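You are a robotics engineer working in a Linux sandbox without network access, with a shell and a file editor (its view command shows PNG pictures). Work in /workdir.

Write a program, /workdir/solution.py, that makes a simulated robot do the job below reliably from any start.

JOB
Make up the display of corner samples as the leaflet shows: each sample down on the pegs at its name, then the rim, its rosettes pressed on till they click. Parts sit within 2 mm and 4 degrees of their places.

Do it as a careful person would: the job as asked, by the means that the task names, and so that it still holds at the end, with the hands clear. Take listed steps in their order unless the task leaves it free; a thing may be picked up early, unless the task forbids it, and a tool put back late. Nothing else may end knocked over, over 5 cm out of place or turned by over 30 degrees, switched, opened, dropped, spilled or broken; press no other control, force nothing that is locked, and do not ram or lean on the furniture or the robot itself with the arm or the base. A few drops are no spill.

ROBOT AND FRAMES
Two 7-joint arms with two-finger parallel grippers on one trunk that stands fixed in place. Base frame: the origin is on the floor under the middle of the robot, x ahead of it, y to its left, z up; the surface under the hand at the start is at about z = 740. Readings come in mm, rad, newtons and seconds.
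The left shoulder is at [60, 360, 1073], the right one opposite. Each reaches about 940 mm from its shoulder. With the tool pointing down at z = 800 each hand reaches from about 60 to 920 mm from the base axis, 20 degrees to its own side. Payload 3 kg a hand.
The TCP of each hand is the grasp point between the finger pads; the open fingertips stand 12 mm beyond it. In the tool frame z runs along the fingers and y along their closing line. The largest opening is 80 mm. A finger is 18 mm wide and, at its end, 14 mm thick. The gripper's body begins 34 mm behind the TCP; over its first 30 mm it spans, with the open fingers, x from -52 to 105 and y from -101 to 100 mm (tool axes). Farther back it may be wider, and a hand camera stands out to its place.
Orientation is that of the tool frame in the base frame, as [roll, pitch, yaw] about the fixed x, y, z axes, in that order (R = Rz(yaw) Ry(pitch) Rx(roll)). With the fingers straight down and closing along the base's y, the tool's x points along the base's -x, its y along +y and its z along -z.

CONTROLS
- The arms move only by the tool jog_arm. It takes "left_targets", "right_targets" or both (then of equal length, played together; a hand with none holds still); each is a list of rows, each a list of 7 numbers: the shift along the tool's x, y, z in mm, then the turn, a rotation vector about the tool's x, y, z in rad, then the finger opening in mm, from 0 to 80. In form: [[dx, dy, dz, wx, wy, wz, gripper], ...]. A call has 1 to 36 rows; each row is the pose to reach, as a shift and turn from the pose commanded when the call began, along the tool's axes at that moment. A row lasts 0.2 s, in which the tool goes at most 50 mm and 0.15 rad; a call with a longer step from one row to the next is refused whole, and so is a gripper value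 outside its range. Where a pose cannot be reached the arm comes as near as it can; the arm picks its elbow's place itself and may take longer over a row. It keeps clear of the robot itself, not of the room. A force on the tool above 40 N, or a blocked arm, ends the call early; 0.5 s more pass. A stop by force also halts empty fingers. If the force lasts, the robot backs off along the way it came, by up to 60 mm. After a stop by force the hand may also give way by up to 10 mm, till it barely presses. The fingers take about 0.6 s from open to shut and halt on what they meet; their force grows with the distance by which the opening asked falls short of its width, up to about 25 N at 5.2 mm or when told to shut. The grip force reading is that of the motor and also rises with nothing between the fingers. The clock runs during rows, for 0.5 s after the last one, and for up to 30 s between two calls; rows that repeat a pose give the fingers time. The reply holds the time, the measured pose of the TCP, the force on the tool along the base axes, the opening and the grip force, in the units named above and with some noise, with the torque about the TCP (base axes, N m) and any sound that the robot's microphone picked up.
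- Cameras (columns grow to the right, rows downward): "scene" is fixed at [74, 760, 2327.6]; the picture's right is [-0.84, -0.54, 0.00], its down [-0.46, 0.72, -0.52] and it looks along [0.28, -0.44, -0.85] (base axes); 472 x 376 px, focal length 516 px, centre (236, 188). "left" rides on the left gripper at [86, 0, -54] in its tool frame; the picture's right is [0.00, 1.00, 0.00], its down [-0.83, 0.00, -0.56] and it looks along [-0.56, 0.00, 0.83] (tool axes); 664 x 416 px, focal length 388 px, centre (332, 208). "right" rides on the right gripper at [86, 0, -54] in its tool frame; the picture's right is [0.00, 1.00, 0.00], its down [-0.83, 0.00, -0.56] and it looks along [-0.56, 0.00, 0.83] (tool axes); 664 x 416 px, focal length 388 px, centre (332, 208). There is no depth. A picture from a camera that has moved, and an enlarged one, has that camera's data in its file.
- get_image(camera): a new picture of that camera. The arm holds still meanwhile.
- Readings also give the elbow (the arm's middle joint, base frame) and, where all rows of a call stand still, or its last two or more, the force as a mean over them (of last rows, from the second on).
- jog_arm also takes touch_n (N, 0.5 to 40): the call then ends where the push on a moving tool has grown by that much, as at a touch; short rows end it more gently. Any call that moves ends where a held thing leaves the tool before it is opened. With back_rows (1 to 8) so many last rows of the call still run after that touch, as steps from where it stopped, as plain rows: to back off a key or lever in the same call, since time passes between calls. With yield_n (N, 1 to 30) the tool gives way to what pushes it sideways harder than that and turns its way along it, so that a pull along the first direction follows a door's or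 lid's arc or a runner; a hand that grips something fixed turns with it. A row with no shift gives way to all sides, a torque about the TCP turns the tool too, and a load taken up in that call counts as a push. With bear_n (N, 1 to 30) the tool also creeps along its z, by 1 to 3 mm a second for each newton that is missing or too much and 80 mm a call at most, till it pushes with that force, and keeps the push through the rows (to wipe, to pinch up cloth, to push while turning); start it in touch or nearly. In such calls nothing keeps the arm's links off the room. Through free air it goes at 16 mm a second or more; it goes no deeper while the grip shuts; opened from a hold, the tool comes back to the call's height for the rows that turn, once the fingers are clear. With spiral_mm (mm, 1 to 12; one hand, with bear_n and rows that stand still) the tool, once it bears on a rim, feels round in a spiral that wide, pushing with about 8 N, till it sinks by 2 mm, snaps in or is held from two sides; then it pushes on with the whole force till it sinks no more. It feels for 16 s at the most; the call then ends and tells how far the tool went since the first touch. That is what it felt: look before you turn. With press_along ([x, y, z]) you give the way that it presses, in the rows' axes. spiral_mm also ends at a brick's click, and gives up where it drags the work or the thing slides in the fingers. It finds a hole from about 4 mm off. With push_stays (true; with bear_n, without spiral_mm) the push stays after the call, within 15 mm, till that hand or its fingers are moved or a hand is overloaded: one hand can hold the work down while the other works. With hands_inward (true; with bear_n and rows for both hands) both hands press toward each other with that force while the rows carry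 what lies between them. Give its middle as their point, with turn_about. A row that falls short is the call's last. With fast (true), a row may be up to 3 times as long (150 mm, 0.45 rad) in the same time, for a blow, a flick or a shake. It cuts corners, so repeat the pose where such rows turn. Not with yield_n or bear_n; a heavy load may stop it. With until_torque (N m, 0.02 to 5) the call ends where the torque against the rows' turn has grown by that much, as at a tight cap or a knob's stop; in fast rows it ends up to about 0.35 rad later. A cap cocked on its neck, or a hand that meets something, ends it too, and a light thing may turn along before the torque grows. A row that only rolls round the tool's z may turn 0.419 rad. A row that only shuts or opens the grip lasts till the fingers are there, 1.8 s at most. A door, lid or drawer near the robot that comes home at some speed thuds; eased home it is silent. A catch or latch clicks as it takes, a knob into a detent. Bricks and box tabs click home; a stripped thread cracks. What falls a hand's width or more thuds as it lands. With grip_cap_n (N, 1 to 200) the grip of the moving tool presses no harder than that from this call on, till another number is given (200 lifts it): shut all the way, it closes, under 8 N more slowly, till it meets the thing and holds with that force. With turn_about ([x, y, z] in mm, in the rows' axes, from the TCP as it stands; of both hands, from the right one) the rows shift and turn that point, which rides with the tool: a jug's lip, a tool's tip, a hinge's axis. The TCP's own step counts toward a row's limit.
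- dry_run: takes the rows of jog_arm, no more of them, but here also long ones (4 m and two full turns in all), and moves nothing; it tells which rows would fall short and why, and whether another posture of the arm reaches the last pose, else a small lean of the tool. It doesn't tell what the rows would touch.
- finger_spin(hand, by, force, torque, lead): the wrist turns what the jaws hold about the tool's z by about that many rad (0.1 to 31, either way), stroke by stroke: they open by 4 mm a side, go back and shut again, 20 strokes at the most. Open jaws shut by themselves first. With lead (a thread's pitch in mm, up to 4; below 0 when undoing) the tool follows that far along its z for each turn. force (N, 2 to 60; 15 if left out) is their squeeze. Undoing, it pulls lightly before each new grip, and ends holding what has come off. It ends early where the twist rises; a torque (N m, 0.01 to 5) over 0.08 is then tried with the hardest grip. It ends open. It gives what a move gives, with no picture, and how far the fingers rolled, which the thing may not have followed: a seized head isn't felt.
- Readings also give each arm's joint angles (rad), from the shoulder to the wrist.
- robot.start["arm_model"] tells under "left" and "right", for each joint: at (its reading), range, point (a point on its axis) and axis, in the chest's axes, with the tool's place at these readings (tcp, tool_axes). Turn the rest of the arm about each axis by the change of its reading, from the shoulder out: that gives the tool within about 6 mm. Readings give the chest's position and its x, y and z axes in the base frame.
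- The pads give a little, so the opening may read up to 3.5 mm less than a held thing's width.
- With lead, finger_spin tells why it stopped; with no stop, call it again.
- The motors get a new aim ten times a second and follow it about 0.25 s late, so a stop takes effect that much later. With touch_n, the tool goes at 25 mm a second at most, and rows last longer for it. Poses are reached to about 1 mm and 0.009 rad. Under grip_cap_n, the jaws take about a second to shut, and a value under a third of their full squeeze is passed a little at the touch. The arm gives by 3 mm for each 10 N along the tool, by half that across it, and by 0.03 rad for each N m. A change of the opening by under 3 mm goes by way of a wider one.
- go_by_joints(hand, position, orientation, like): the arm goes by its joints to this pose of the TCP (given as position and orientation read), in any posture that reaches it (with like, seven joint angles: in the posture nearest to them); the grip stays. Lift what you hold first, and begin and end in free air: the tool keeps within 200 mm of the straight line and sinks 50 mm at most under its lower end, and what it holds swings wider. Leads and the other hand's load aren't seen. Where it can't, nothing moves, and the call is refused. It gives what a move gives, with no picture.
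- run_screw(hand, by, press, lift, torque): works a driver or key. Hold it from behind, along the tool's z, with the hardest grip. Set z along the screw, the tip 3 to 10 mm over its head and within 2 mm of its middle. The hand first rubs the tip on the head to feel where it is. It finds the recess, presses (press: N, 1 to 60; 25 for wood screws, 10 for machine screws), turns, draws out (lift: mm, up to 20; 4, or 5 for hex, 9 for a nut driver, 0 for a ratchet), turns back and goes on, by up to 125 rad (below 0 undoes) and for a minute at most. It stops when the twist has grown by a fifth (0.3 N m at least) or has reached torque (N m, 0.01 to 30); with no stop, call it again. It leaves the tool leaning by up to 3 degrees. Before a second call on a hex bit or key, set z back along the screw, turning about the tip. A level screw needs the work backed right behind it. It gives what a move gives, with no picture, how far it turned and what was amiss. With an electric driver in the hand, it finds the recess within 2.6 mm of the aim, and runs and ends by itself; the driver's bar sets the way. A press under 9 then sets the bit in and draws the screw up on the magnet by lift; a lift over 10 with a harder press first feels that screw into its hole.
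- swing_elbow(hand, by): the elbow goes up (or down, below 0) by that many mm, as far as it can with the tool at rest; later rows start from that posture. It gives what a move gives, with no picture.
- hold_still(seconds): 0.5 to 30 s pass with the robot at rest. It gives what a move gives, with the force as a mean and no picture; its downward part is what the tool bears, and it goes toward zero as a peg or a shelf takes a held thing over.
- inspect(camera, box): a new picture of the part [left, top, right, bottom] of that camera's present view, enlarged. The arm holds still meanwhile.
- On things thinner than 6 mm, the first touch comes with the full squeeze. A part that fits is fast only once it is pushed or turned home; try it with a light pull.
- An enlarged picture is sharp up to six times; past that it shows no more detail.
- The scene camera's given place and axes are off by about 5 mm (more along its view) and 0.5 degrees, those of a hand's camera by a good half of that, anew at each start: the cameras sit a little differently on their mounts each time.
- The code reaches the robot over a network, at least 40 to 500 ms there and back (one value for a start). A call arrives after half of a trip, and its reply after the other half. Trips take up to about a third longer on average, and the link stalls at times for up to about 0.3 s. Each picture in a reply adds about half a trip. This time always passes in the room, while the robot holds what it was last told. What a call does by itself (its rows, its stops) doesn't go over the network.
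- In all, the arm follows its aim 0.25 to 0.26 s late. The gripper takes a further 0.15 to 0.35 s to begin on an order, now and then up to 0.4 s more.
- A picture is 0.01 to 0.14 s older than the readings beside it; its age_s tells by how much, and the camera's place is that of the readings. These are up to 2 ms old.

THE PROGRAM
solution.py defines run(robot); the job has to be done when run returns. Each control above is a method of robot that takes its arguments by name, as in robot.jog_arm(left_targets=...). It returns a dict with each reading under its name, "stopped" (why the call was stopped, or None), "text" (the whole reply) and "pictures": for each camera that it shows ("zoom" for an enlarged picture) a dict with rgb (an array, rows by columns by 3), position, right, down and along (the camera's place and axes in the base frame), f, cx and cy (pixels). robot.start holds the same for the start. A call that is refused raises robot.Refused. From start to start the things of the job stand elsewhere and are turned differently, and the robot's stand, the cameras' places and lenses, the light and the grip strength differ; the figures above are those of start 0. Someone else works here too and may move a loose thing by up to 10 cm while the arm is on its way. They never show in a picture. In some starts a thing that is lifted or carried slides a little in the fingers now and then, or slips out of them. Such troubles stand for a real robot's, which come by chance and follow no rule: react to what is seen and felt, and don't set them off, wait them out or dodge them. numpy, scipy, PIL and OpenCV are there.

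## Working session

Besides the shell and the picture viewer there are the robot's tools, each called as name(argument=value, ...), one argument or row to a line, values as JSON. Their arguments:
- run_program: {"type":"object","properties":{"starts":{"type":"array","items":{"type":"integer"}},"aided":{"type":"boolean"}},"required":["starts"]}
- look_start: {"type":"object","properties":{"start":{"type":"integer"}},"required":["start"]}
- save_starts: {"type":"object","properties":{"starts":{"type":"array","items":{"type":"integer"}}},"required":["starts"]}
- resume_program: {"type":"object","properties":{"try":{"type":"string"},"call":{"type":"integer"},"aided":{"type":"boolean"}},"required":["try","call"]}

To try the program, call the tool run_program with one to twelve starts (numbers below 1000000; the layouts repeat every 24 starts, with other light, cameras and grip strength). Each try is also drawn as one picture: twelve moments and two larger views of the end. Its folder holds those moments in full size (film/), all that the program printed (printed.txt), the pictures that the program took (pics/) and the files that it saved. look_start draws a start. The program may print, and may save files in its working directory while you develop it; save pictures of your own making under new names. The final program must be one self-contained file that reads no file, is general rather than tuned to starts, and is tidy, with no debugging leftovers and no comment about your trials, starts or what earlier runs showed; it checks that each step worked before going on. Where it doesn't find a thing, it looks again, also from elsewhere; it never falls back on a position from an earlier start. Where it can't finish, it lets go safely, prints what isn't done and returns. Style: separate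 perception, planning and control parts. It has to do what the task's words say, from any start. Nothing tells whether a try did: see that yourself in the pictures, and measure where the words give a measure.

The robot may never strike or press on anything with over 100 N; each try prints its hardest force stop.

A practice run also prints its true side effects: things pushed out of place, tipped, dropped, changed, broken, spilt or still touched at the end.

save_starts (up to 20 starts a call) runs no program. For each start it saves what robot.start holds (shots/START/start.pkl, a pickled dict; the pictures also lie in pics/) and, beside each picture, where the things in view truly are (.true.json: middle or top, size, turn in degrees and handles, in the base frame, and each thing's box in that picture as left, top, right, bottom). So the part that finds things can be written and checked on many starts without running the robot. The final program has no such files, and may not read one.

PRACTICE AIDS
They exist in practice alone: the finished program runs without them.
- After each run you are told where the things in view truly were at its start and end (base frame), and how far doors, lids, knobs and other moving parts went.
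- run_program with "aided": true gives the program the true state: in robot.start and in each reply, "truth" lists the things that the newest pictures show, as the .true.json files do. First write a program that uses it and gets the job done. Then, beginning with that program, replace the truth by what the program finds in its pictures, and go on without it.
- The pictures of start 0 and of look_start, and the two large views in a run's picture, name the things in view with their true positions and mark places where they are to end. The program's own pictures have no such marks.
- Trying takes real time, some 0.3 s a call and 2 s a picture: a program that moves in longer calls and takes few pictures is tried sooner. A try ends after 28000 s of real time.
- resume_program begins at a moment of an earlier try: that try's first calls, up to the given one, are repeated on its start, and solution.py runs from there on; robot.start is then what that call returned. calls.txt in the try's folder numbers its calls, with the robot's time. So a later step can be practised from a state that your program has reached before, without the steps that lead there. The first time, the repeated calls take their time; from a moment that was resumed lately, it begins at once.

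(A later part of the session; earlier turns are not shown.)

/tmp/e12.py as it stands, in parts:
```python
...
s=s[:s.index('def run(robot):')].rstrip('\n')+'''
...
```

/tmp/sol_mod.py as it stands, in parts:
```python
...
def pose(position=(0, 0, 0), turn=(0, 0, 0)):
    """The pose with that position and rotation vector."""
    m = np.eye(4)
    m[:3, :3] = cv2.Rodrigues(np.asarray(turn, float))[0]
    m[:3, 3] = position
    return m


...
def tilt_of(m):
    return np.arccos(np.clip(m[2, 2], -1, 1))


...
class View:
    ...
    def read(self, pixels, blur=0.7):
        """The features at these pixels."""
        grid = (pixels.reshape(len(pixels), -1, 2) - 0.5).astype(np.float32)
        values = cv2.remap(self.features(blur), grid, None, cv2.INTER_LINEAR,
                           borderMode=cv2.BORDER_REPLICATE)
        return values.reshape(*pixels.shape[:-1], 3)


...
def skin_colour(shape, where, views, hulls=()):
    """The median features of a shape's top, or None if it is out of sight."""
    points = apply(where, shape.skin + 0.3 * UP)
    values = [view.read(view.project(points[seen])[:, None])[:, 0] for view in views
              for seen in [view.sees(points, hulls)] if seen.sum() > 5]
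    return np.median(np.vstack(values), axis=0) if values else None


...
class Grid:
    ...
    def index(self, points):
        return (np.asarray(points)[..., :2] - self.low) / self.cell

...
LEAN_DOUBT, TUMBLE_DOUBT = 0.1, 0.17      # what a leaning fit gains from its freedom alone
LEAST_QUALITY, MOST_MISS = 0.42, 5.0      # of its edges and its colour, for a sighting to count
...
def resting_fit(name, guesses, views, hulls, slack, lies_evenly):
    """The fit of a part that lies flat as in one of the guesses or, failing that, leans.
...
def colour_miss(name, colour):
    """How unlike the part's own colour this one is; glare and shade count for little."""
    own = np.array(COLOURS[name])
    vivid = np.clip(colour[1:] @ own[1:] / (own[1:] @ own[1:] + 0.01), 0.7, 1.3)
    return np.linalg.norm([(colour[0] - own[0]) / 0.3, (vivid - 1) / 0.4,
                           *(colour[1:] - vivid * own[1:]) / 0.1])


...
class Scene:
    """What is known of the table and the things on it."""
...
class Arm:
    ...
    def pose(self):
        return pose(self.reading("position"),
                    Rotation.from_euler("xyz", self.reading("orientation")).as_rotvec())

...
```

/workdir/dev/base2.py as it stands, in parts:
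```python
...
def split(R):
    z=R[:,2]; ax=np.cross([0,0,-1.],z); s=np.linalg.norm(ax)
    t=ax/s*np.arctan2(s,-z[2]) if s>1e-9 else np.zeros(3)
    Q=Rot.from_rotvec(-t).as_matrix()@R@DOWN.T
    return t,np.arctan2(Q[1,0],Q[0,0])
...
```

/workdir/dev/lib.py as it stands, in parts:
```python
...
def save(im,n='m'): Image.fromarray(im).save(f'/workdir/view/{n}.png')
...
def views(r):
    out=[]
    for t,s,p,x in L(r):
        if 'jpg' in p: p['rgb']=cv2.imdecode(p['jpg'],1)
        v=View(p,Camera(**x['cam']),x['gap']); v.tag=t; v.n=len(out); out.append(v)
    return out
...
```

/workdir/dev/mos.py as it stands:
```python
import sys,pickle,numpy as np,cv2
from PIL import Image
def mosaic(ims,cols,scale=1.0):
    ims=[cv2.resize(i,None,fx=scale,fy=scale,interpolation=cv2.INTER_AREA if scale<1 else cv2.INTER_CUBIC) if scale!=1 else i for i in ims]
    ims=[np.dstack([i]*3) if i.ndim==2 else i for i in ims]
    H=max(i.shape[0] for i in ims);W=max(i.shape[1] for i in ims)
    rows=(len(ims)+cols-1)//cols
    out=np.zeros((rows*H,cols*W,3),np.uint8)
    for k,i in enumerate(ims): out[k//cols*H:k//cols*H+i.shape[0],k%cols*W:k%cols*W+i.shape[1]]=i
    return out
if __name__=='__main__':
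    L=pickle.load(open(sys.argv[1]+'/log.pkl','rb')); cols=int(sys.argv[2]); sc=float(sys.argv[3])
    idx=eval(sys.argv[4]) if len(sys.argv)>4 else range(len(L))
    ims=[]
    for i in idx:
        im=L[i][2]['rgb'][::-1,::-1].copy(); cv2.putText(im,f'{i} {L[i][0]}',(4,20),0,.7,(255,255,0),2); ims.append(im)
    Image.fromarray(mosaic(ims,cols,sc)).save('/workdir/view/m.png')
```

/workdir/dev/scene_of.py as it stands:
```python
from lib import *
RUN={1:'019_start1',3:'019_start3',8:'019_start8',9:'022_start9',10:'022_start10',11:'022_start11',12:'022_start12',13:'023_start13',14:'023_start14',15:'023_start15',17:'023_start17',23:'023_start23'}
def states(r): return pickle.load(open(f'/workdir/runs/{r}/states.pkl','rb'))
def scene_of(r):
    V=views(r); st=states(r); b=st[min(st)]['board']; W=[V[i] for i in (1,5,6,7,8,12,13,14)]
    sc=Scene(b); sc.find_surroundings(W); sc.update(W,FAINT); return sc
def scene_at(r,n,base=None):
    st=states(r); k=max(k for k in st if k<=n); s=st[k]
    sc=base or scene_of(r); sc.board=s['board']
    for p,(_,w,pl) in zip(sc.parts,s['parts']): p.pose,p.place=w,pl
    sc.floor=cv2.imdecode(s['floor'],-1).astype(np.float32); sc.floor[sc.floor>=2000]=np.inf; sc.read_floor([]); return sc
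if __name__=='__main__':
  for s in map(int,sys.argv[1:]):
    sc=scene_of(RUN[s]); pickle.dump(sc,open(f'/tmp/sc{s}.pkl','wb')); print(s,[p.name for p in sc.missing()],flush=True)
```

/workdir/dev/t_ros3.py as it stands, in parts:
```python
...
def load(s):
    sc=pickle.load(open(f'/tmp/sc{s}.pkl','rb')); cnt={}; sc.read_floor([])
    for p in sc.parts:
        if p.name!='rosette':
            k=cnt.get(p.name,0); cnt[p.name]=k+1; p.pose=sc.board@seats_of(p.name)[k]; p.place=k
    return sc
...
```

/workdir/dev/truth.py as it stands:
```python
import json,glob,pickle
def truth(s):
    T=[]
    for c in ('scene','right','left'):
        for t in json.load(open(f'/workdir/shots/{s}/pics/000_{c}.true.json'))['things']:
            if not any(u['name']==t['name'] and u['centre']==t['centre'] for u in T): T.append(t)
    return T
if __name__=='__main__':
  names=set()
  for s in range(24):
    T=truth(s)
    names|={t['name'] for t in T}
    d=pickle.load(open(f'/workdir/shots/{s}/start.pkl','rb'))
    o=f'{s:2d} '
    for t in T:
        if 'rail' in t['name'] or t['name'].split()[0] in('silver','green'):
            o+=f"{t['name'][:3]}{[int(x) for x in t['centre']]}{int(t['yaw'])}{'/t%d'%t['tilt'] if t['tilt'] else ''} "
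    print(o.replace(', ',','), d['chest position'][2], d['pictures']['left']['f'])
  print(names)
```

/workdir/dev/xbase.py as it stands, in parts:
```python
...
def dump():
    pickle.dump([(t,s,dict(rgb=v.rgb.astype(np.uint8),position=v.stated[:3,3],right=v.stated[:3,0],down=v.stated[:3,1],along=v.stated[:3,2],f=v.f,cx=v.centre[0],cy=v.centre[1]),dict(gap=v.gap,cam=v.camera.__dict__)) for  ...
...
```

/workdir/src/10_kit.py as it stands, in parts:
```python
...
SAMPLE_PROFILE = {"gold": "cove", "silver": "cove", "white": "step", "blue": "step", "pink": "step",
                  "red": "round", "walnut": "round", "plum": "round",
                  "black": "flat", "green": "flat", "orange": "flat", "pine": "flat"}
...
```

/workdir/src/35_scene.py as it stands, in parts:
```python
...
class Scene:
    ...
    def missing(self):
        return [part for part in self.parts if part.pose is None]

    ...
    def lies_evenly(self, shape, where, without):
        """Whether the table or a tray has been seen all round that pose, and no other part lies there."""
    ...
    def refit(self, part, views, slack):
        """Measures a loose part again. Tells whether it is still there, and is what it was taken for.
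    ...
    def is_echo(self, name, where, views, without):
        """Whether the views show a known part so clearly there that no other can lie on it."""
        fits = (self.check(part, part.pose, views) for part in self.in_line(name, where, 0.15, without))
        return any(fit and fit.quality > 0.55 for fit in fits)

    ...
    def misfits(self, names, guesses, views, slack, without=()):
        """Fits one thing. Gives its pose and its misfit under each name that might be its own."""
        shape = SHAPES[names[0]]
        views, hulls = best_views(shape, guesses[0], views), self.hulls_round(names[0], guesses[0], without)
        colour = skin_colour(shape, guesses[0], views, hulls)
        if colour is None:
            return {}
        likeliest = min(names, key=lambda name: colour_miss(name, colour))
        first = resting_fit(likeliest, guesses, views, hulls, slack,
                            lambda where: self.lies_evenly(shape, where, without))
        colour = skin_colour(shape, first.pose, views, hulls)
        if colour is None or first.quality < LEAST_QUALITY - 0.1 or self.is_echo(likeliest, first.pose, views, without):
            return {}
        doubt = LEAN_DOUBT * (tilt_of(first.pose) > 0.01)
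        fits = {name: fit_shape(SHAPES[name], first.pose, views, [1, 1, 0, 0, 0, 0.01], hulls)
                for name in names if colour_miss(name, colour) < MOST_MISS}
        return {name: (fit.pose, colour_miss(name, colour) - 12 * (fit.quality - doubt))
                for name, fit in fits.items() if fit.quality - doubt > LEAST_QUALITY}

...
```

```bash
cd /workdir; grep -n "^SHAPES" -A6 src/10_kit.py; grep -n "^class Shape" -B2 -A6 src/10_kit.py; python3 - <<'E'
p='src/35_scene.py'; s=open(p).read()
old=s[s.index("        likeliest = min(names, key=lambda name: colour_miss(name, colour))"):s.index("        doubt = LEAN_DOUBT * (tilt_of(first.pose) > 0.01)")]
new='''        misses = {name: colour_miss(name, colour) for name in names}
        likely = {SAMPLE_PROFILE.get(name): name for name in sorted(names, key=misses.get, reverse=True)
                  if misses[name] < min(misses.values()) + 1}
        first = max((resting_fit(name, guesses, views, hulls, slack,
                                 lambda where: self.lies_evenly(shape, where, without))
                     for name in likely.values()), key=lambda fit: fit.quality)
        colour = skin_colour(shape, first.pose, views, hulls)
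        if colour is None or first.quality < LEAST_QUALITY - 0.1 or self.is_echo(names[0], first.pose, views, without):
            return {}
'''
open(p,'w').write(s.replace(old,new))
E
cat > dev/t_w120.py <<'E'
from lib import *
from scene_of import *
import copy
r='046_start120'; V=views(r); t=time.time(); base=scene_of(r); print(time.time()-t,[p.name for p in base.missing()])
pickle.dump(base,open('/tmp/b120.pkl','wb'))
for n,vs,sl in ((200,[48],3),(200,[49,50],7),(213,[49,50],7),(213,[51,52],4),(200,[53],3)):
    sc=scene_at(r,n,base); p=[p for p in sc.parts if p.name=='white'][0]; b=p.pose
    print(n,vs,sc.refit(p,[V[i] for i in vs],sl),p.pose[:3,3] if p.pose is not None else None)
E
dev/py t_w120.py
```

```text
220:SHAPES = {**{name: SAMPLE_SHAPES[profile] for name, profile in SAMPLE_PROFILE.items()},
221-          "short": rail_shape("short"), "long": rail_shape("long"), "rosette": rosette_shape()}
222-BOARD, LEAFLET = board_shape(), leaflet_shape()
223-SLAB = slab_shape()
224-
225-
226-def kind_of(name):
44-
45-
46:class Shape:
47-    """A body in its own frame: points on its edges, convex hulls that hide, boxes that collide."""
48-
49-    def __init__(self, spacing, boxes=(), middle=(0, 0, 0)):
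50-        self.spacing = spacing
51-        self.boxes = np.array(boxes, float).reshape(-1, 6)
52-        self.middle = np.array(middle, float)
76.01299667358398 []
200 [48] True [ 830.2  -345.68  750.32]
200 [49, 50] True [ 829.85 -345.5   750.32]
213 [49, 50] False [ 840.71 -356.03  750.32]
213 [51, 52] True [ 829.96 -345.54  750.32]
200 [53] True [ 830.27 -345.6   750.32]
```

```bash
cd /workdir; cat runs/045_start117/printed.txt; ls runs/045_start117 runs/045_start117/film; ls runs/045_start117/pics/*.png | wc -l; wc -l runs/045_start117/calls.txt; sed -n 1,3p runs/045_start117/calls.txt | cut -c1-200; tail -3 runs/045_start117/calls.txt | cut -c1-200; cat runs/045_start119/printed.txt
```

```text
Setback: the orange sample slipped out of the fingers.
Setback: the right arm was stopped: stopped in row 1 (right hand): the held thing left the tool; the commanded pose is now the measured one.
Setback: the pink sample slipped out of the fingers.
Setback: the pink sample slipped out of the fingers.
Setback: a short rail slipped out of the fingers.
Setback: a long rail does not sit in its place.
Setback: a long rail does not sit in its place.
Setback: a long rail does not sit in its place.
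Setback: a long rail sits askew in the fingers.
Setback: a long rail does not sit in its place.
Setback: a long rail does not sit in its place.
Setback: a long rail does not sit in its place.
Setback: a long rail does not sit in its place.
Setback: a long rail does not sit in its place.
Setback: a long rail slipped out of the fingers.
Stop: a long rail could not be seated.
Not done: a long rail, a long rail, a rosette, a rosette, a rosette, a rosette.
runs/045_start117:
calls.txt
film
film.png
pics
printed.txt
solution.py

runs/045_start117/film:
00_0s.png
01_52s.png
02_159s.png
03_257s.png
04_416s.png
05_638s.png
06_975s.png
07_1202s.png
08_1490s.png
09_1849s.png
10_2558s.png
11_2907s.png
265
1188 runs/045_start117/calls.txt
1 1.8 s go_by_joints
2 3.4 s go_by_joints
3 4.7 s hold_still
1186 2902.5 s jog_arm
1187 2904.1 s jog_arm
1188 2907.0 s go_by_joints
Setback: the white sample is not where it was.
Setback: the silver sample slipped out of the fingers.
Setback: a short rail is not where it was.
Setback: a short rail slipped out of the fingers.
Setback: a rosette slipped out of the fingers.
Setback: there is no way to take a rosette.
Setback: there is no way to take a rosette.
Setback: there is no way to take a rosette.
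Setback: there is no way to take a rosette.
Setback: there is no way to take a rosette.
Setback: there is no way to take a rosette.
Setback: there is no way to take a rosette.
Setback: there is no way to take a rosette.
Setback: there is no way to take a rosette.
Stop: a rosette could not be seated.
Not done: a rosette, a rosette.
```

```bash
cd /workdir; cat > dev/t_w120.py <<'E'
from lib import *
from scene_of import *
r='046_start120'; V=views(r); base=pickle.load(open('/tmp/b120.pkl','rb'))
_rf=S.resting_fit
def rf(*a):
    f=_rf(*a); print('  rf',a[0],f.quality,f.pose[:3,3],tilt_of(f.pose)); return f
S.resting_fit=rf
sc=scene_at(r,213,base); p=[p for p in sc.parts if p.name=='white'][0]
_m=Scene.misfits
def m(*a):
    o=_m(*a); print({k:round(v[1],1) for k,v in o.items()}); return o
Scene.misfits=m
print(sc.refit(p,[V[49],V[50]],7))
E
dev/py t_w120.py; python3 -c "
from PIL import Image
im=Image.open('/workdir/runs/045_start117/film.png'); print(im.size)"; cat runs/045_start117/pics/$(ls runs/045_start117/pics | grep json | tail -1); ls runs/045_start117/pics | grep png | tail -130 | tr '\n' ' ' | sed 's/.png//g; s/_right/r/g; s/_left/l/g'
```

```text
  rf walnut 0.4937837188126592 [ 839.97 -344.74  739.32] 1.2190752810074604e-06
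{'walnut': np.float64(-3.2)}
False
(1280, 1000)
{"position": [529.0, 171.8, 957.8], "right": [0.8181, 0.5751, 0.0005], "down": [0.5428, -0.7726, 0.3293], "along": [0.1897, -0.2692, -0.9443], "f": 388.2, "cx": 332.0, "cy": 208.0, "age_s": 0.045}368l 379l 381l 383l 386l 391l 393l 401l 404l 409l 411l 421l 425r 430r 432r 439r 442r 444r 447r 455l 457l 462r 467r 471r 473r 477r 482r 484r 489r 491r 493r 496l 498l 500l 503l 506l 511l 515l 517l 519l 521l 523l 525l 527l 530l 532l 534l 536l 539l 544l 546l 562l 564l 566l 568l 571l 576l 578l 586r 588r 591r 596r 600r 616r 618r 620r 622r 625r 630r 632r 654r 656r 669r 671r 684r 686r 690l 692l 695l 700l 702l 708l 710l 713l 718l 721l 740l 742l 755l 757l 770l 772l 775l 777l 780l 783l 789l 791l 813l 815l 828l 830l 843l 845l 848l 850l 853l 859l 863l 867l 874r 876r 879r 885r 887r 910r 912r 925r 927r 941r 943r 946r 948r 952l 957l 959l 979l 981l 994l 996l 
```

View /workdir/runs/045_start117/film.png

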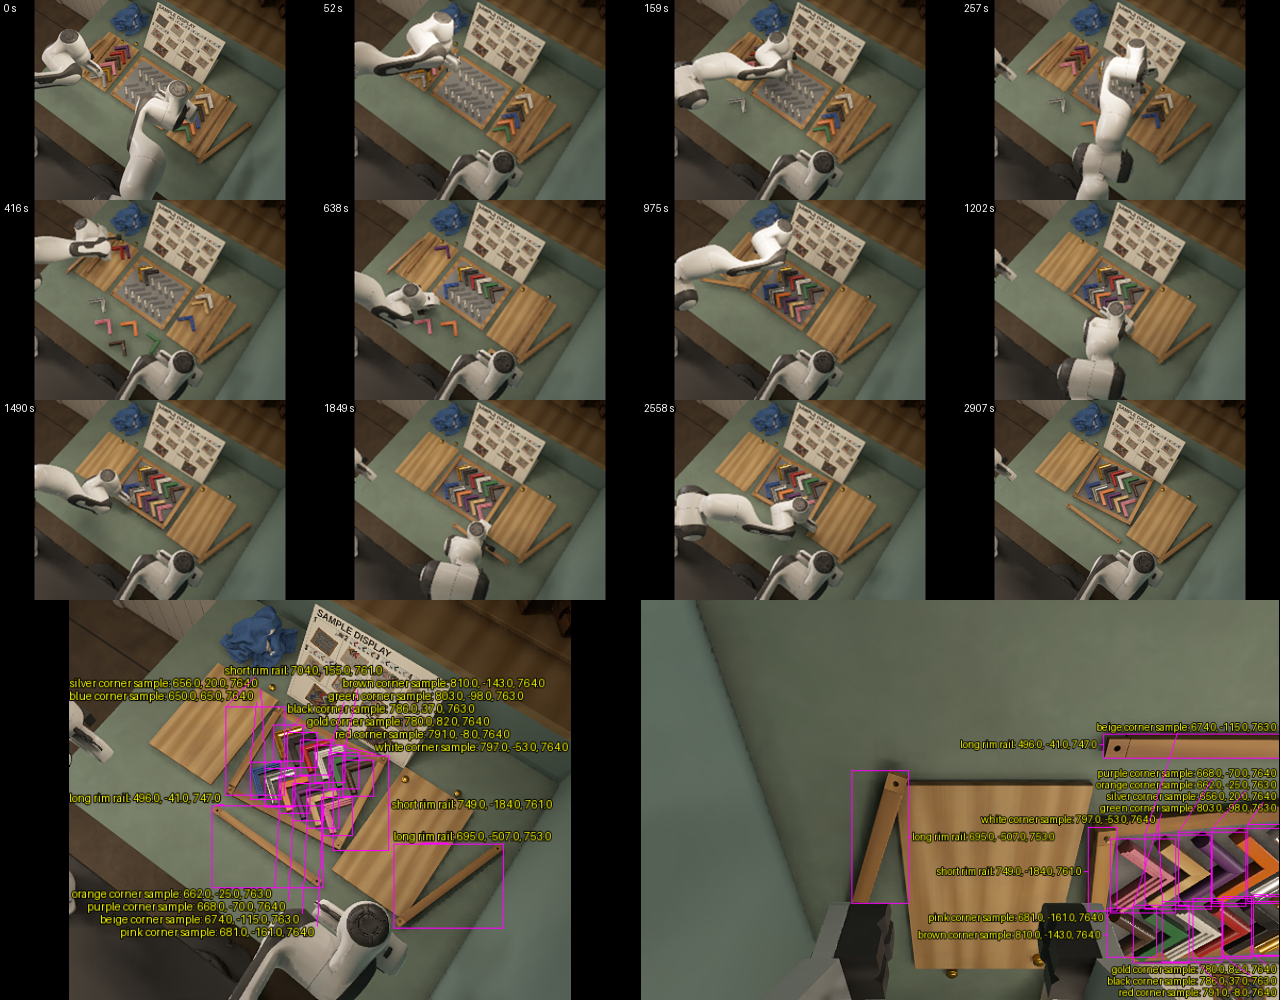

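```bash
cd /workdir; cat > dev/t_p.py <<'E'
import sys,glob,cv2,numpy as np
from PIL import Image
ims=[]
for k in sys.argv[2:]:
    f=[f for f in glob.glob(f'/workdir/runs/{sys.argv[1]}/pics/*.png') if int(f.split('/')[-1].split('_')[0])==int(k)][0]
    im=cv2.resize(np.array(Image.open(f).convert('RGB')),(498,312),interpolation=cv2.INTER_AREA)[::-1,::-1].copy(); cv2.putText(im,k,(5,20),0,.6,(255,255,0),2); ims.append(im)
while len(ims)%3: ims.append(ims[0]*0)
Image.fromarray(np.vstack([np.hstack(ims[i:i+3]) for i in range(0,len(ims),3)])).save('/workdir/view/m.png')
E
dev/py dev/t_p.py 045_start117 2>/dev/null; python3 dev/t_p.py 045_start117 620 622 625 630 632 654 656 669 671 684 686 690; sed -n 620,690p runs/045_start117/calls.txt | awk '{printf "%s:%s:%s ", $1,$2,substr($4,1,2)}'
```

```text
620:1311.9:jo 621:1313.8:jo 622:1326.0:jo 623:1342.9:jo 624:1344.9:jo 625:1347.0:go 626:1347.3:ge 627:1350.8:go 628:1351.1:ge 629:1354.3:jo 630:1358.6:go 631:1361.3:go 632:1361.5:ge 633:1364.3:go 634:1364.6:ge 635:1369.2:go 636:1370.9:jo 637:1371.1:ge 638:1374.3:jo 639:1376.6:jo 640:1378.2:jo 641:1380.2:jo 642:1380.5:ge 643:1382.2:go 644:1382.5:ge 645:1384.5:jo 646:1386.9:jo 647:1388.4:jo 648:1390.8:jo 649:1394.5:go 650:1394.8:ge 651:1398.0:go 652:1398.2:ge 653:1401.9:go 654:1403.1:jo 655:1403.3:ge 656:1405.6:jo 657:1407.9:jo 658:1409.5:jo 659:1411.9:jo 660:1412.2:ge 661:1413.7:go 662:1414.0:ge 663:1415.8:jo 664:1417.2:jo 665:1418.6:jo 666:1421.2:jo 667:1422.8:jo 668:1425.0:jo 669:1427.9:go 670:1429.5:jo 671:1431.0:jo 672:1433.6:jo 673:1435.8:jo 674:1438.1:go 675:1439.7:jo 676:1441.6:jo 677:1458.8:jo 678:1474.4:jo 679:1476.3:jo 680:1478.3:go 681:1478.6:ge 682:1482.1:go 683:1482.3:ge 684:1486.3:go 685:1487.9:jo 686:1490.4:jo 687:1492.6:jo 688:1494.9:go 689:1496.5:jo 690:1498.7:jo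 
```

View /workdir/view/m.png

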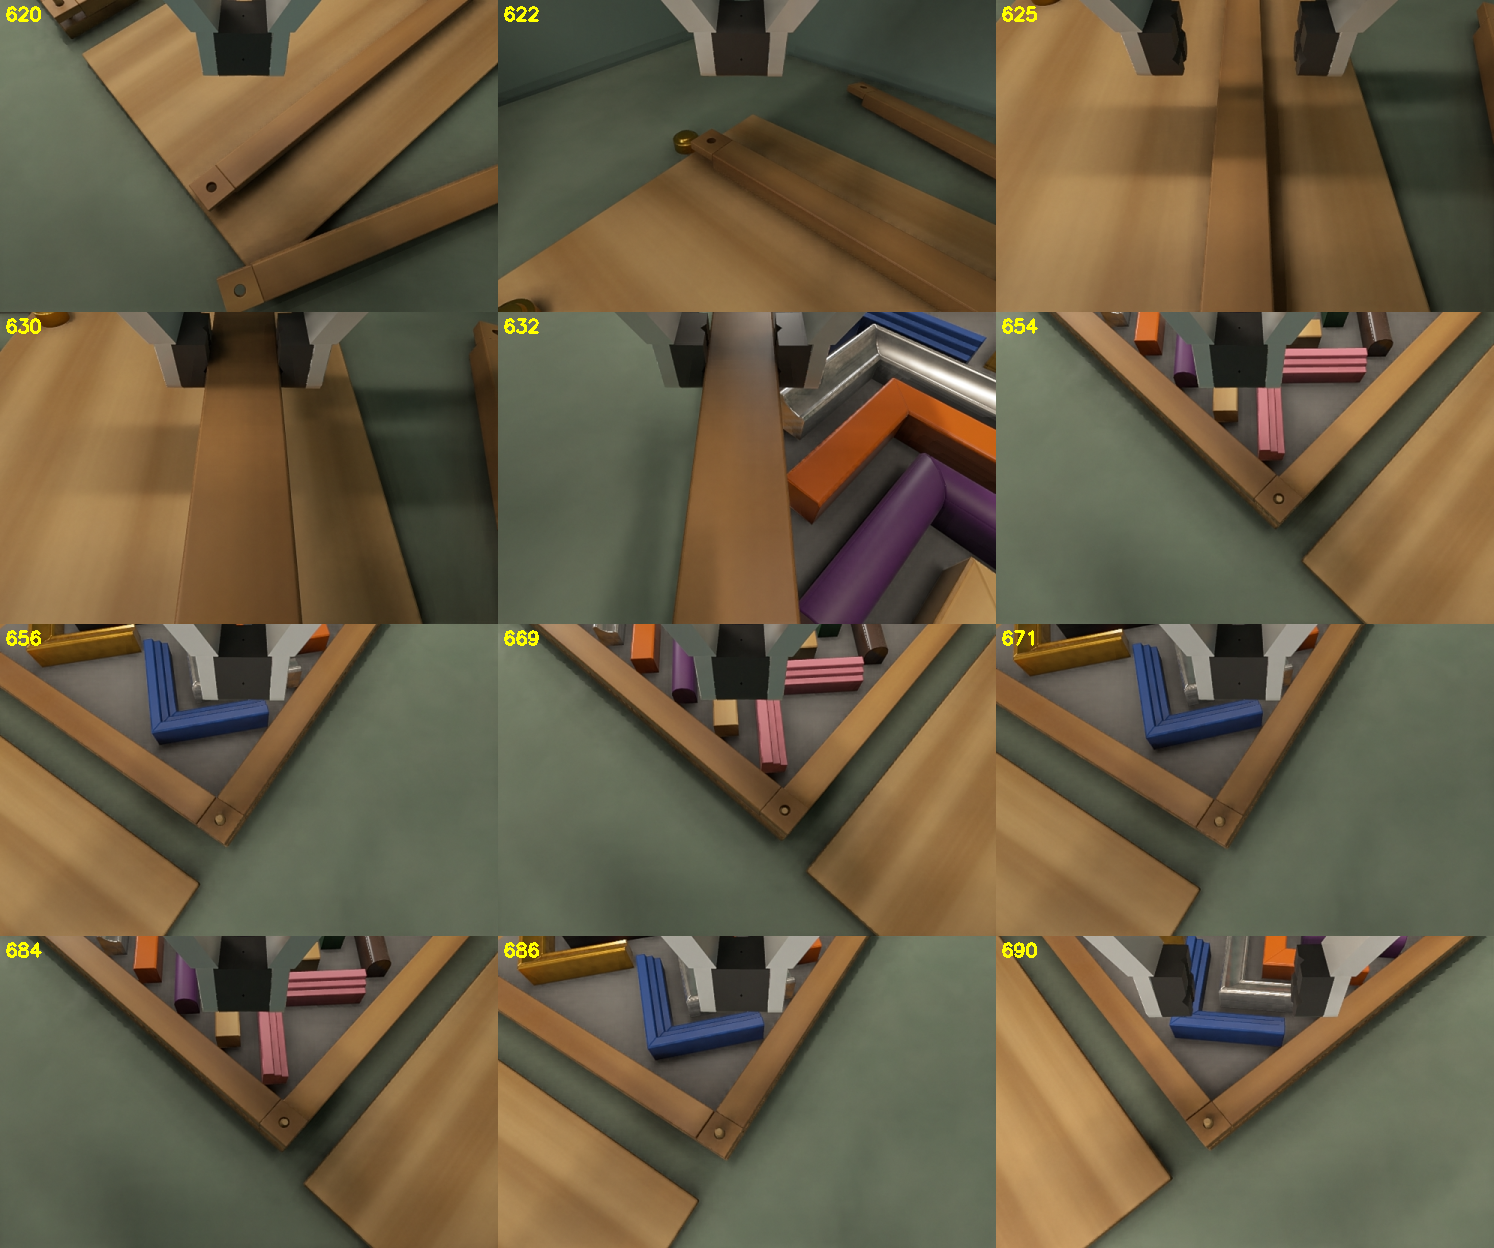

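```bash
cd /workdir; sed -n '/^def rail_shape/,/^def rosette_shape/p' src/10_kit.py; sed -n '/^def seats_of/,$p' src/10_kit.py; sed -n 32,42p src/10_kit.py; sed -n '/^class Arm/,$p' src/50_arm.py;  sed -n 560,625p runs/045_start117/calls.txt | awk '{printf "%s:%s:%s ", $1,$2,substr($4,1,2)}'
cat > solution.py <<'E'
def run(robot):
    print(robot.start['text'][:900])
    for t in robot.start.get('truth', []):
        if 'rail' in t['name'] or 'board' in t['name']: print({k:v for k,v in t.items() if k not in('box','handles')})
E
```

```text
def rail_shape(kind):
    """Origin under the middle, x along the rail. Short rails have the lower half of each lap."""
    end, half = RAIL_LENGTH[kind] / 2 - RAIL_BEVEL, RAIL_WIDTH / 2 - RAIL_BEVEL
    neck, lap = end - RAIL_WIDTH - RAIL_BEVEL, RAIL_HEIGHT / 2
    cuts = np.linspace(-end, end, 7)
    shape = Shape(4.0, [box(x, (-half, half), (0, RAIL_HEIGHT)) for x in pairwise(cuts)],
                  (0, 0, lap))
    side = [(-end, 0), (end, 0), (end, lap), (neck, lap), (neck, RAIL_HEIGHT),
            (-neck, RAIL_HEIGHT), (-neck, lap), (-end, lap)]
    tongue = (0, lap)
    if kind == "long":
        side = [(x, RAIL_HEIGHT - z) for x, z in side[::-1]]
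        tongue = (lap, RAIL_HEIGHT)
    shape.add_loft([[(x, y, z) for x, z in side] for y in (half, -half)])
    for sign in (-1, 1):
        shape.add_print(circle(sign * (end - half), 0, tongue[1], RAIL_HOLE, 12))
        if kind == "long":
            shape.add_print([(sign * neck, y, RAIL_HEIGHT) for y in (-half, half)], closed=False)
    shape.hulls = [hull_planes(box_corners(box(x, (-half, half), z)))
                   for x, z in (((-neck, neck), (0, RAIL_HEIGHT)), ((-end, end), tongue))]
    shape.skin = np.array([(x, y, RAIL_HEIGHT) for x in np.arange(5 - neck, neck, 10)
                           for y in (-6, 0, 6)])
    shape.done()
    shape.weights[abs(shape.points[:, 0]) > neck - 1] *= 3      # only its ends tell a rail from a plank
    return shape


def rosette_shape():
def seats_of(name):
    """The poses in the board's frame at which such a part may end."""
    if name in SLOTS:
        return [SLOTS[name]]
    if name == "short":
        return [flat_pose(0, y, 0, 0) for y in (POST_Y, -POST_Y)]
    if name == "long":
        return [flat_pose(x, 0, 0, np.pi / 2) for x in (POST_X, -POST_X)]
    return [flat_pose(x, y, RAIL_HEIGHT, 0) for x, y in POSTS]


@cache
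def likenesses(name):
    """The turns about its own z that leave such a part as it was."""
    count = {"sample": 1, "short": 2, "long": 2, "rosette": 36}[kind_of(name)]
    return np.array([flat_pose(0, 0, 0, 2 * np.pi * k / count) for k in range(count)])


def finger_boxes(gap):
    """Pads first, then the two shanks, in the tool's frame."""
    g = gap / 2
    return np.array([box((-9, 9), (s * g, s * (g + 14.5)), (-7.5, 11.5)) for s in (1, -1)]
                    + [box((-10.5, 10.5), (s * (g + 5), s * (g + 27)), (-35, -7.5)) for s in (1, -1)])


RAIL_LENGTH = {"short": 304.0, "long": 364.0}
RAIL_HOLE = 3.7
ROSETTE_PROFILE = [(10.5, 0), (10.5, 9.3), (8, 9.7), (6.9, 12.6), (3.5, 14.1)]   # (radius, height)
ROSETTE_BEVEL = 0.15

# The board's frame is in the middle of its top, x toward the far row, y toward the tips.
BOARD_THICKNESS = 14.5
ROW_X, FIRST_TIP_Y, SLOT_PITCH = 65.46, 148.8, 45.456
PEG_AT, PEG_HEIGHT = 60.0, 7.0
POST_X, POST_Y, POST_HEIGHT = 141.0, 171.0, 21.0
TRAY_HEIGHT = 11.0
class Arm:
    MAX_ROWS, MAX_TURN = 19, 0.13
    GIVE = 0.3        # mm for each newton along the tool

    def __init__(self, link, side):
        self.link, self.side = link, side
        self.reach = Reach(side, link.readings)
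        self.opening = float(np.clip(self.gap, 0, 80))
        self.load = None
        self.camera = camera_from([(self.pose, stated_camera(link.readings["pictures"][side]))])

    def reading(self, name):
        return np.array(self.link.readings[f"{self.side}_{name}"], float)

    @property
    def pose(self):
        return pose(self.reading("position"),
                    Rotation.from_euler("xyz", self.reading("orientation")).as_rotvec())

    @property
    def gap(self):
        return float(self.reading("finger_gap"))

    def above(self, target):
        return self.pose[2, 3] - target[2, 3]

    def miss(self, target):
        """How far the tool is from the target, in mm and rad."""
        error = inverse(self.pose) @ target
        return np.linalg.norm(error[:3, 3]), np.linalg.norm(turn_of(error))

    def jog(self, poses, **options):
        steps = [inverse(self.pose) @ where for where in poses]
        rows = [[*map(float, np.r_[step[:3, 3], turn_of(step)]), self.opening] for step in steps]
        return self.link.call("jog_arm", **{f"{self.side}_targets": rows}, **options)

    def path_to(self, target, step, turn_step):
        return self.reach.path(self.pose, target, step, turn_step, -self.reading("joint angles")[6])

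    def move(self, target, step, rest=1, **options):
        """Goes straight to the target and rests there for some rows. Gives the last reply."""
        for _ in range(6):
            path = self.path_to(target, step, self.MAX_TURN)
            last = len(path) <= self.MAX_ROWS
            reply = self.jog(path + [target] * rest if last else path[:self.MAX_ROWS], **options)
            if last or reply["stopped"]:
                break
        return reply

    def hop(self, target):
        return self.link.call("go_by_joints", hand=self.side, position=target[:3, 3].tolist(),
                              orientation=Rotation.from_matrix(target[:3, :3]).as_euler("xyz").tolist(),
                              like=self.reach.joints_for(target).tolist())

    def swing(self, target):
        """Goes to the target by the joints, elbow on top; in short hops if not in one. Gives the last reply."""
        try:
            return self.hop(target)
        except Setback:
            for tool in self.path_to(target, 55, 0.3):
                if (reply := self.hop(tool))["stopped"]:
                    break
            return reply

    def lower(self, depth, touch):
        """Goes straight down, slowly at the end, till the push reaches touch."""
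        depths = np.r_[np.arange(5, depth - 6, 5), np.arange(depth, max(depth - 8, 0), -2)[::-1], depth]
        return self.jog([raised(self.pose, -d) for d in depths], touch_n=touch)

    def feel_in(self, force):
        """Bears down and rubs in a spiral, till what is under the tool sinks."""
        self.jog([self.pose] * 4, bear_n=force, spiral_mm=4, press_along=(-self.pose[2, :3]).tolist())

    def ease(self):
        """Takes back most of the push with which the tool bears down."""
        push = self.reading("contact_force")[2]
        if push > 5:
            self.jog([raised(self.pose, self.GIVE * (push - 3))])

    def align(self, target, points, tolerance):
        """Corrects the tool's pose till these points on it stand over their places. Gives what is left."""
        for attempt in range(6):
            miss = np.linalg.norm((apply(self.pose, points) - apply(target, points)) * [1, 1, 0.3], axis=1).max()
            if miss < tolerance * (1 + 0.15 * attempt) or attempt == 5:
                return miss
            if self.move(target, step=10, rest=2)["stopped"]:
                return np.inf

    def set_fingers(self, opening):
        """Opens or shuts the fingers and waits till they have come to rest."""
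        self.opening = float(opening)
        for _ in range(4):
            self.link.call("jog_arm", **{f"{self.side}_targets": [[0.0] * 6 + [self.opening]] * 2})
            if abs(self.gap - opening) < 1.5 or self.reading("gripper_force") > 10:
                break

    def look(self, zoom=None):
        """A view from the hand's camera; zoom is a box of its picture to enlarge."""
        if zoom is None:
            picture = self.link.call("get_image", camera=self.side)["pictures"][self.side]
        else:
            picture = self.link.call("inspect", camera=self.side, box=zoom)["pictures"]["zoom"]
        return View(picture, self.camera, self.gap)


560:1141.4:go 561:1141.7:ge 562:1145.0:go 563:1145.2:ge 564:1150.4:go 565:1150.6:ge 566:1154.2:go 567:1154.5:ge 568:1158.2:go 569:1159.7:jo 570:1160.0:ge 571:1162.2:jo 572:1164.6:jo 573:1166.2:jo 574:1168.3:jo 575:1168.6:ge 576:1171.2:go 577:1171.5:ge 578:1173.4:jo 579:1174.8:jo 580:1176.1:jo 581:1177.5:jo 582:1178.9:jo 583:1180.5:jo 584:1182.2:jo 585:1184.3:jo 586:1187.6:go 587:1189.2:jo 588:1190.9:jo 589:1193.5:jo 590:1195.7:jo 591:1197.9:go 592:1199.5:jo 593:1201.7:jo 594:1213.5:jo 595:1230.5:jo 596:1232.5:jo 597:1234.6:go 598:1234.8:ge 599:1238.4:go 600:1238.7:ge 601:1242.3:go 602:1243.9:jo 603:1246.6:jo 604:1248.8:jo 605:1251.0:go 606:1252.6:jo 607:1254.5:jo 608:1271.6:jo 609:1288.6:jo 610:1290.6:jo 611:1292.7:go 612:1292.9:ge 613:1296.5:go 614:1296.8:ge 615:1300.4:go 616:1302.0:jo 617:1304.5:jo 618:1306.7:jo 619:1309.6:go 620:1311.9:jo 621:1313.8:jo 622:1326.0:jo 623:1342.9:jo 624:1344.9:jo 625:1347.0:go 
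```

resume_program(
  try="045_start117",
  call=596,
  aided=true,
)

```text
start 117: the program ran to its end; ended at 1233 s after 0 calls; force stops 0; side effects: none; picture: runs/047_start117/film.png
truly, at the start (base frame, mm): gold corner sample middle [617.0, 265.0, 761.0], turned 136.0 degrees; black corner sample middle [729.0, -296.0, 760.0], turned 135.0 degrees; red corner sample middle [753.0, 267.0, 761.0], turned 136.0 degrees; white corner sample middle [820.0, -296.0, 761.0], turned 135.0 degrees; green corner sample middle [592.0, -296.0, 760.0], turned 135.0 degrees; brown corner sample middle [708.0, 267.0, 761.0], turned 136.0 degrees; blue corner sample middle [683.0, -296.0, 761.0], turned 135.0 degrees; silver corner sample middle [571.0, 265.0, 761.0], turned 136.0 degrees; orange corner sample middle [638.0, -296.0, 760.0], turned 135.0 degrees; purple corner sample middle [799.0, 268.0, 761.0], turned 136.0 degrees; beige corner sample middle [774.0, -296.0, 760.0], turned 135.0 degrees; pink corner sample middle [662.0, 266.0, 761.0], turned 136.0 degrees; short rim rail middle [708.0, 362.0, 758.0], turned 1.0 degrees; long rim rail middle [730.0, -391.0, 758.0], turned 0.0 degrees; short rim rail middle [658.0, 438.0, 755.0], turned -7.0 degrees; long rim rail middle [695.0, -507.0, 753.0], turned 161.0 degrees
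truly, at the end (base frame, mm): gold corner sample middle [763.0, 73.0, 764.0], turned -134.0 degrees; black corner sample middle [764.0, 27.0, 763.0], turned -134.0 degrees; red corner sample middle [764.0, -18.0, 764.0], turned -134.0 degrees; white corner sample middle [765.0, -63.0, 764.0], turned -134.0 degrees; green corner sample middle [765.0, -109.0, 763.0], turned -134.0 degrees; brown corner sample middle [766.0, -154.0, 764.0], turned -134.0 degrees; blue corner sample middle [633.0, 72.0, 764.0], turned -134.0 degrees; silver corner sample middle [633.0, 26.0, 764.0], turned -135.0 degrees; orange corner sample middle [633.0, -19.0, 763.0], turned -135.0 degrees; purple corner sample middle [634.0, -65.0, 764.0], turned -134.0 degrees; beige corner sample middle [634.0, -110.0, 763.0], turned -135.0 degrees; pink corner sample middle [635.0, -155.0, 764.0], turned -134.0 degrees; short rim rail middle [697.0, 155.0, 761.0], turned 0.0 degrees; long rim rail middle [558.0, -17.0, 765.0], turned 91.0 degrees; short rim rail middle [700.0, -189.0, 768.0], turned 180.0 degrees; long rim rail middle [695.0, -507.0, 753.0], turned 161.0 degrees
time_s: 1232.5
left_position: [400.2, 380.5, 1060.5]
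left_orientation: [3.14, 0.004, -3.138]
left_contact_force: [-0.6, 0.0, -0.8]
left_mean force: [0.45, 0.37, 0.07]
left_ft_torque: [0.0, -0.03, -0.03]
left_finger_gap: 35.3
left_gripper_force: 0.0
left_joint angles: [-0.058, -0.651, -0.002, 2.709, -0.003, 1.079, -0.054]
left_elbow: [-63.5, 352.8, 1374.5]
right_position: [538.2, -152.6, 819.2]
right_orientation: [3.14, 0.0, 3.049]
right_contact_force: [-0.3, 0.2, 0.2]
right_mean force: [-0.07, -0.03, 0.09]
right_ft_torque: [0.0, -0.03, 0.0]
right_finger_gap: 0.1
right_gripper_force: 26.3
right_joint angles: [0.426, 0.375, -0.014, 2.32, 0.016, 0.445, 0.49]
right_elbow: [236.8, -282.2, 1336.8]
right joints allow a turn about the tool's z of: [2.269, -4.887]
chest position: [0.0, 0.0, 1072.9]
chest axes: [[1.0, 0.0, 0.0], [0.0, 1.0, 0.0], [0.0, 0.0, 1.0]]
{'name': 'short rim rail', 'centre': [697.0, 155.0, 761.0], 'size': [304.0, 22.0, 14.0], 'yaw': 0.0, 'tilt': 0, 'foot_top_z': [754.0, 768.0]}
{'name': 'long rim rail', 'centre': [558.0, -17.0, 765.0], 'size': [364.0, 22.0, 14.0], 'yaw': 91.0, 'tilt': 3, 'foot_top_z': [754.0, 775.0]}
{'name': 'short rim rail', 'centre': [700.0, -189.0, 768.0], 'size': [304.0, 22.0, 14.0], 'yaw': 180.0, 'tilt': 177, 'foot_top_z': [753.0, 783.0]}
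{'name': 'long rim rail', 'centre': [695.0, -507.0, 753.0], 'size': [364.0, 22.0, 14.0], 'yaw': 161.0, 'tilt': 6, 'foot_top_z': [739.0, 767.0]}
```

```bash
cd /workdir; python3 dev/t_p.py 045_start117 477 482 484 489 491 493 496 498 500 503 506 511 515 517 519
```

```text
(no output)
```

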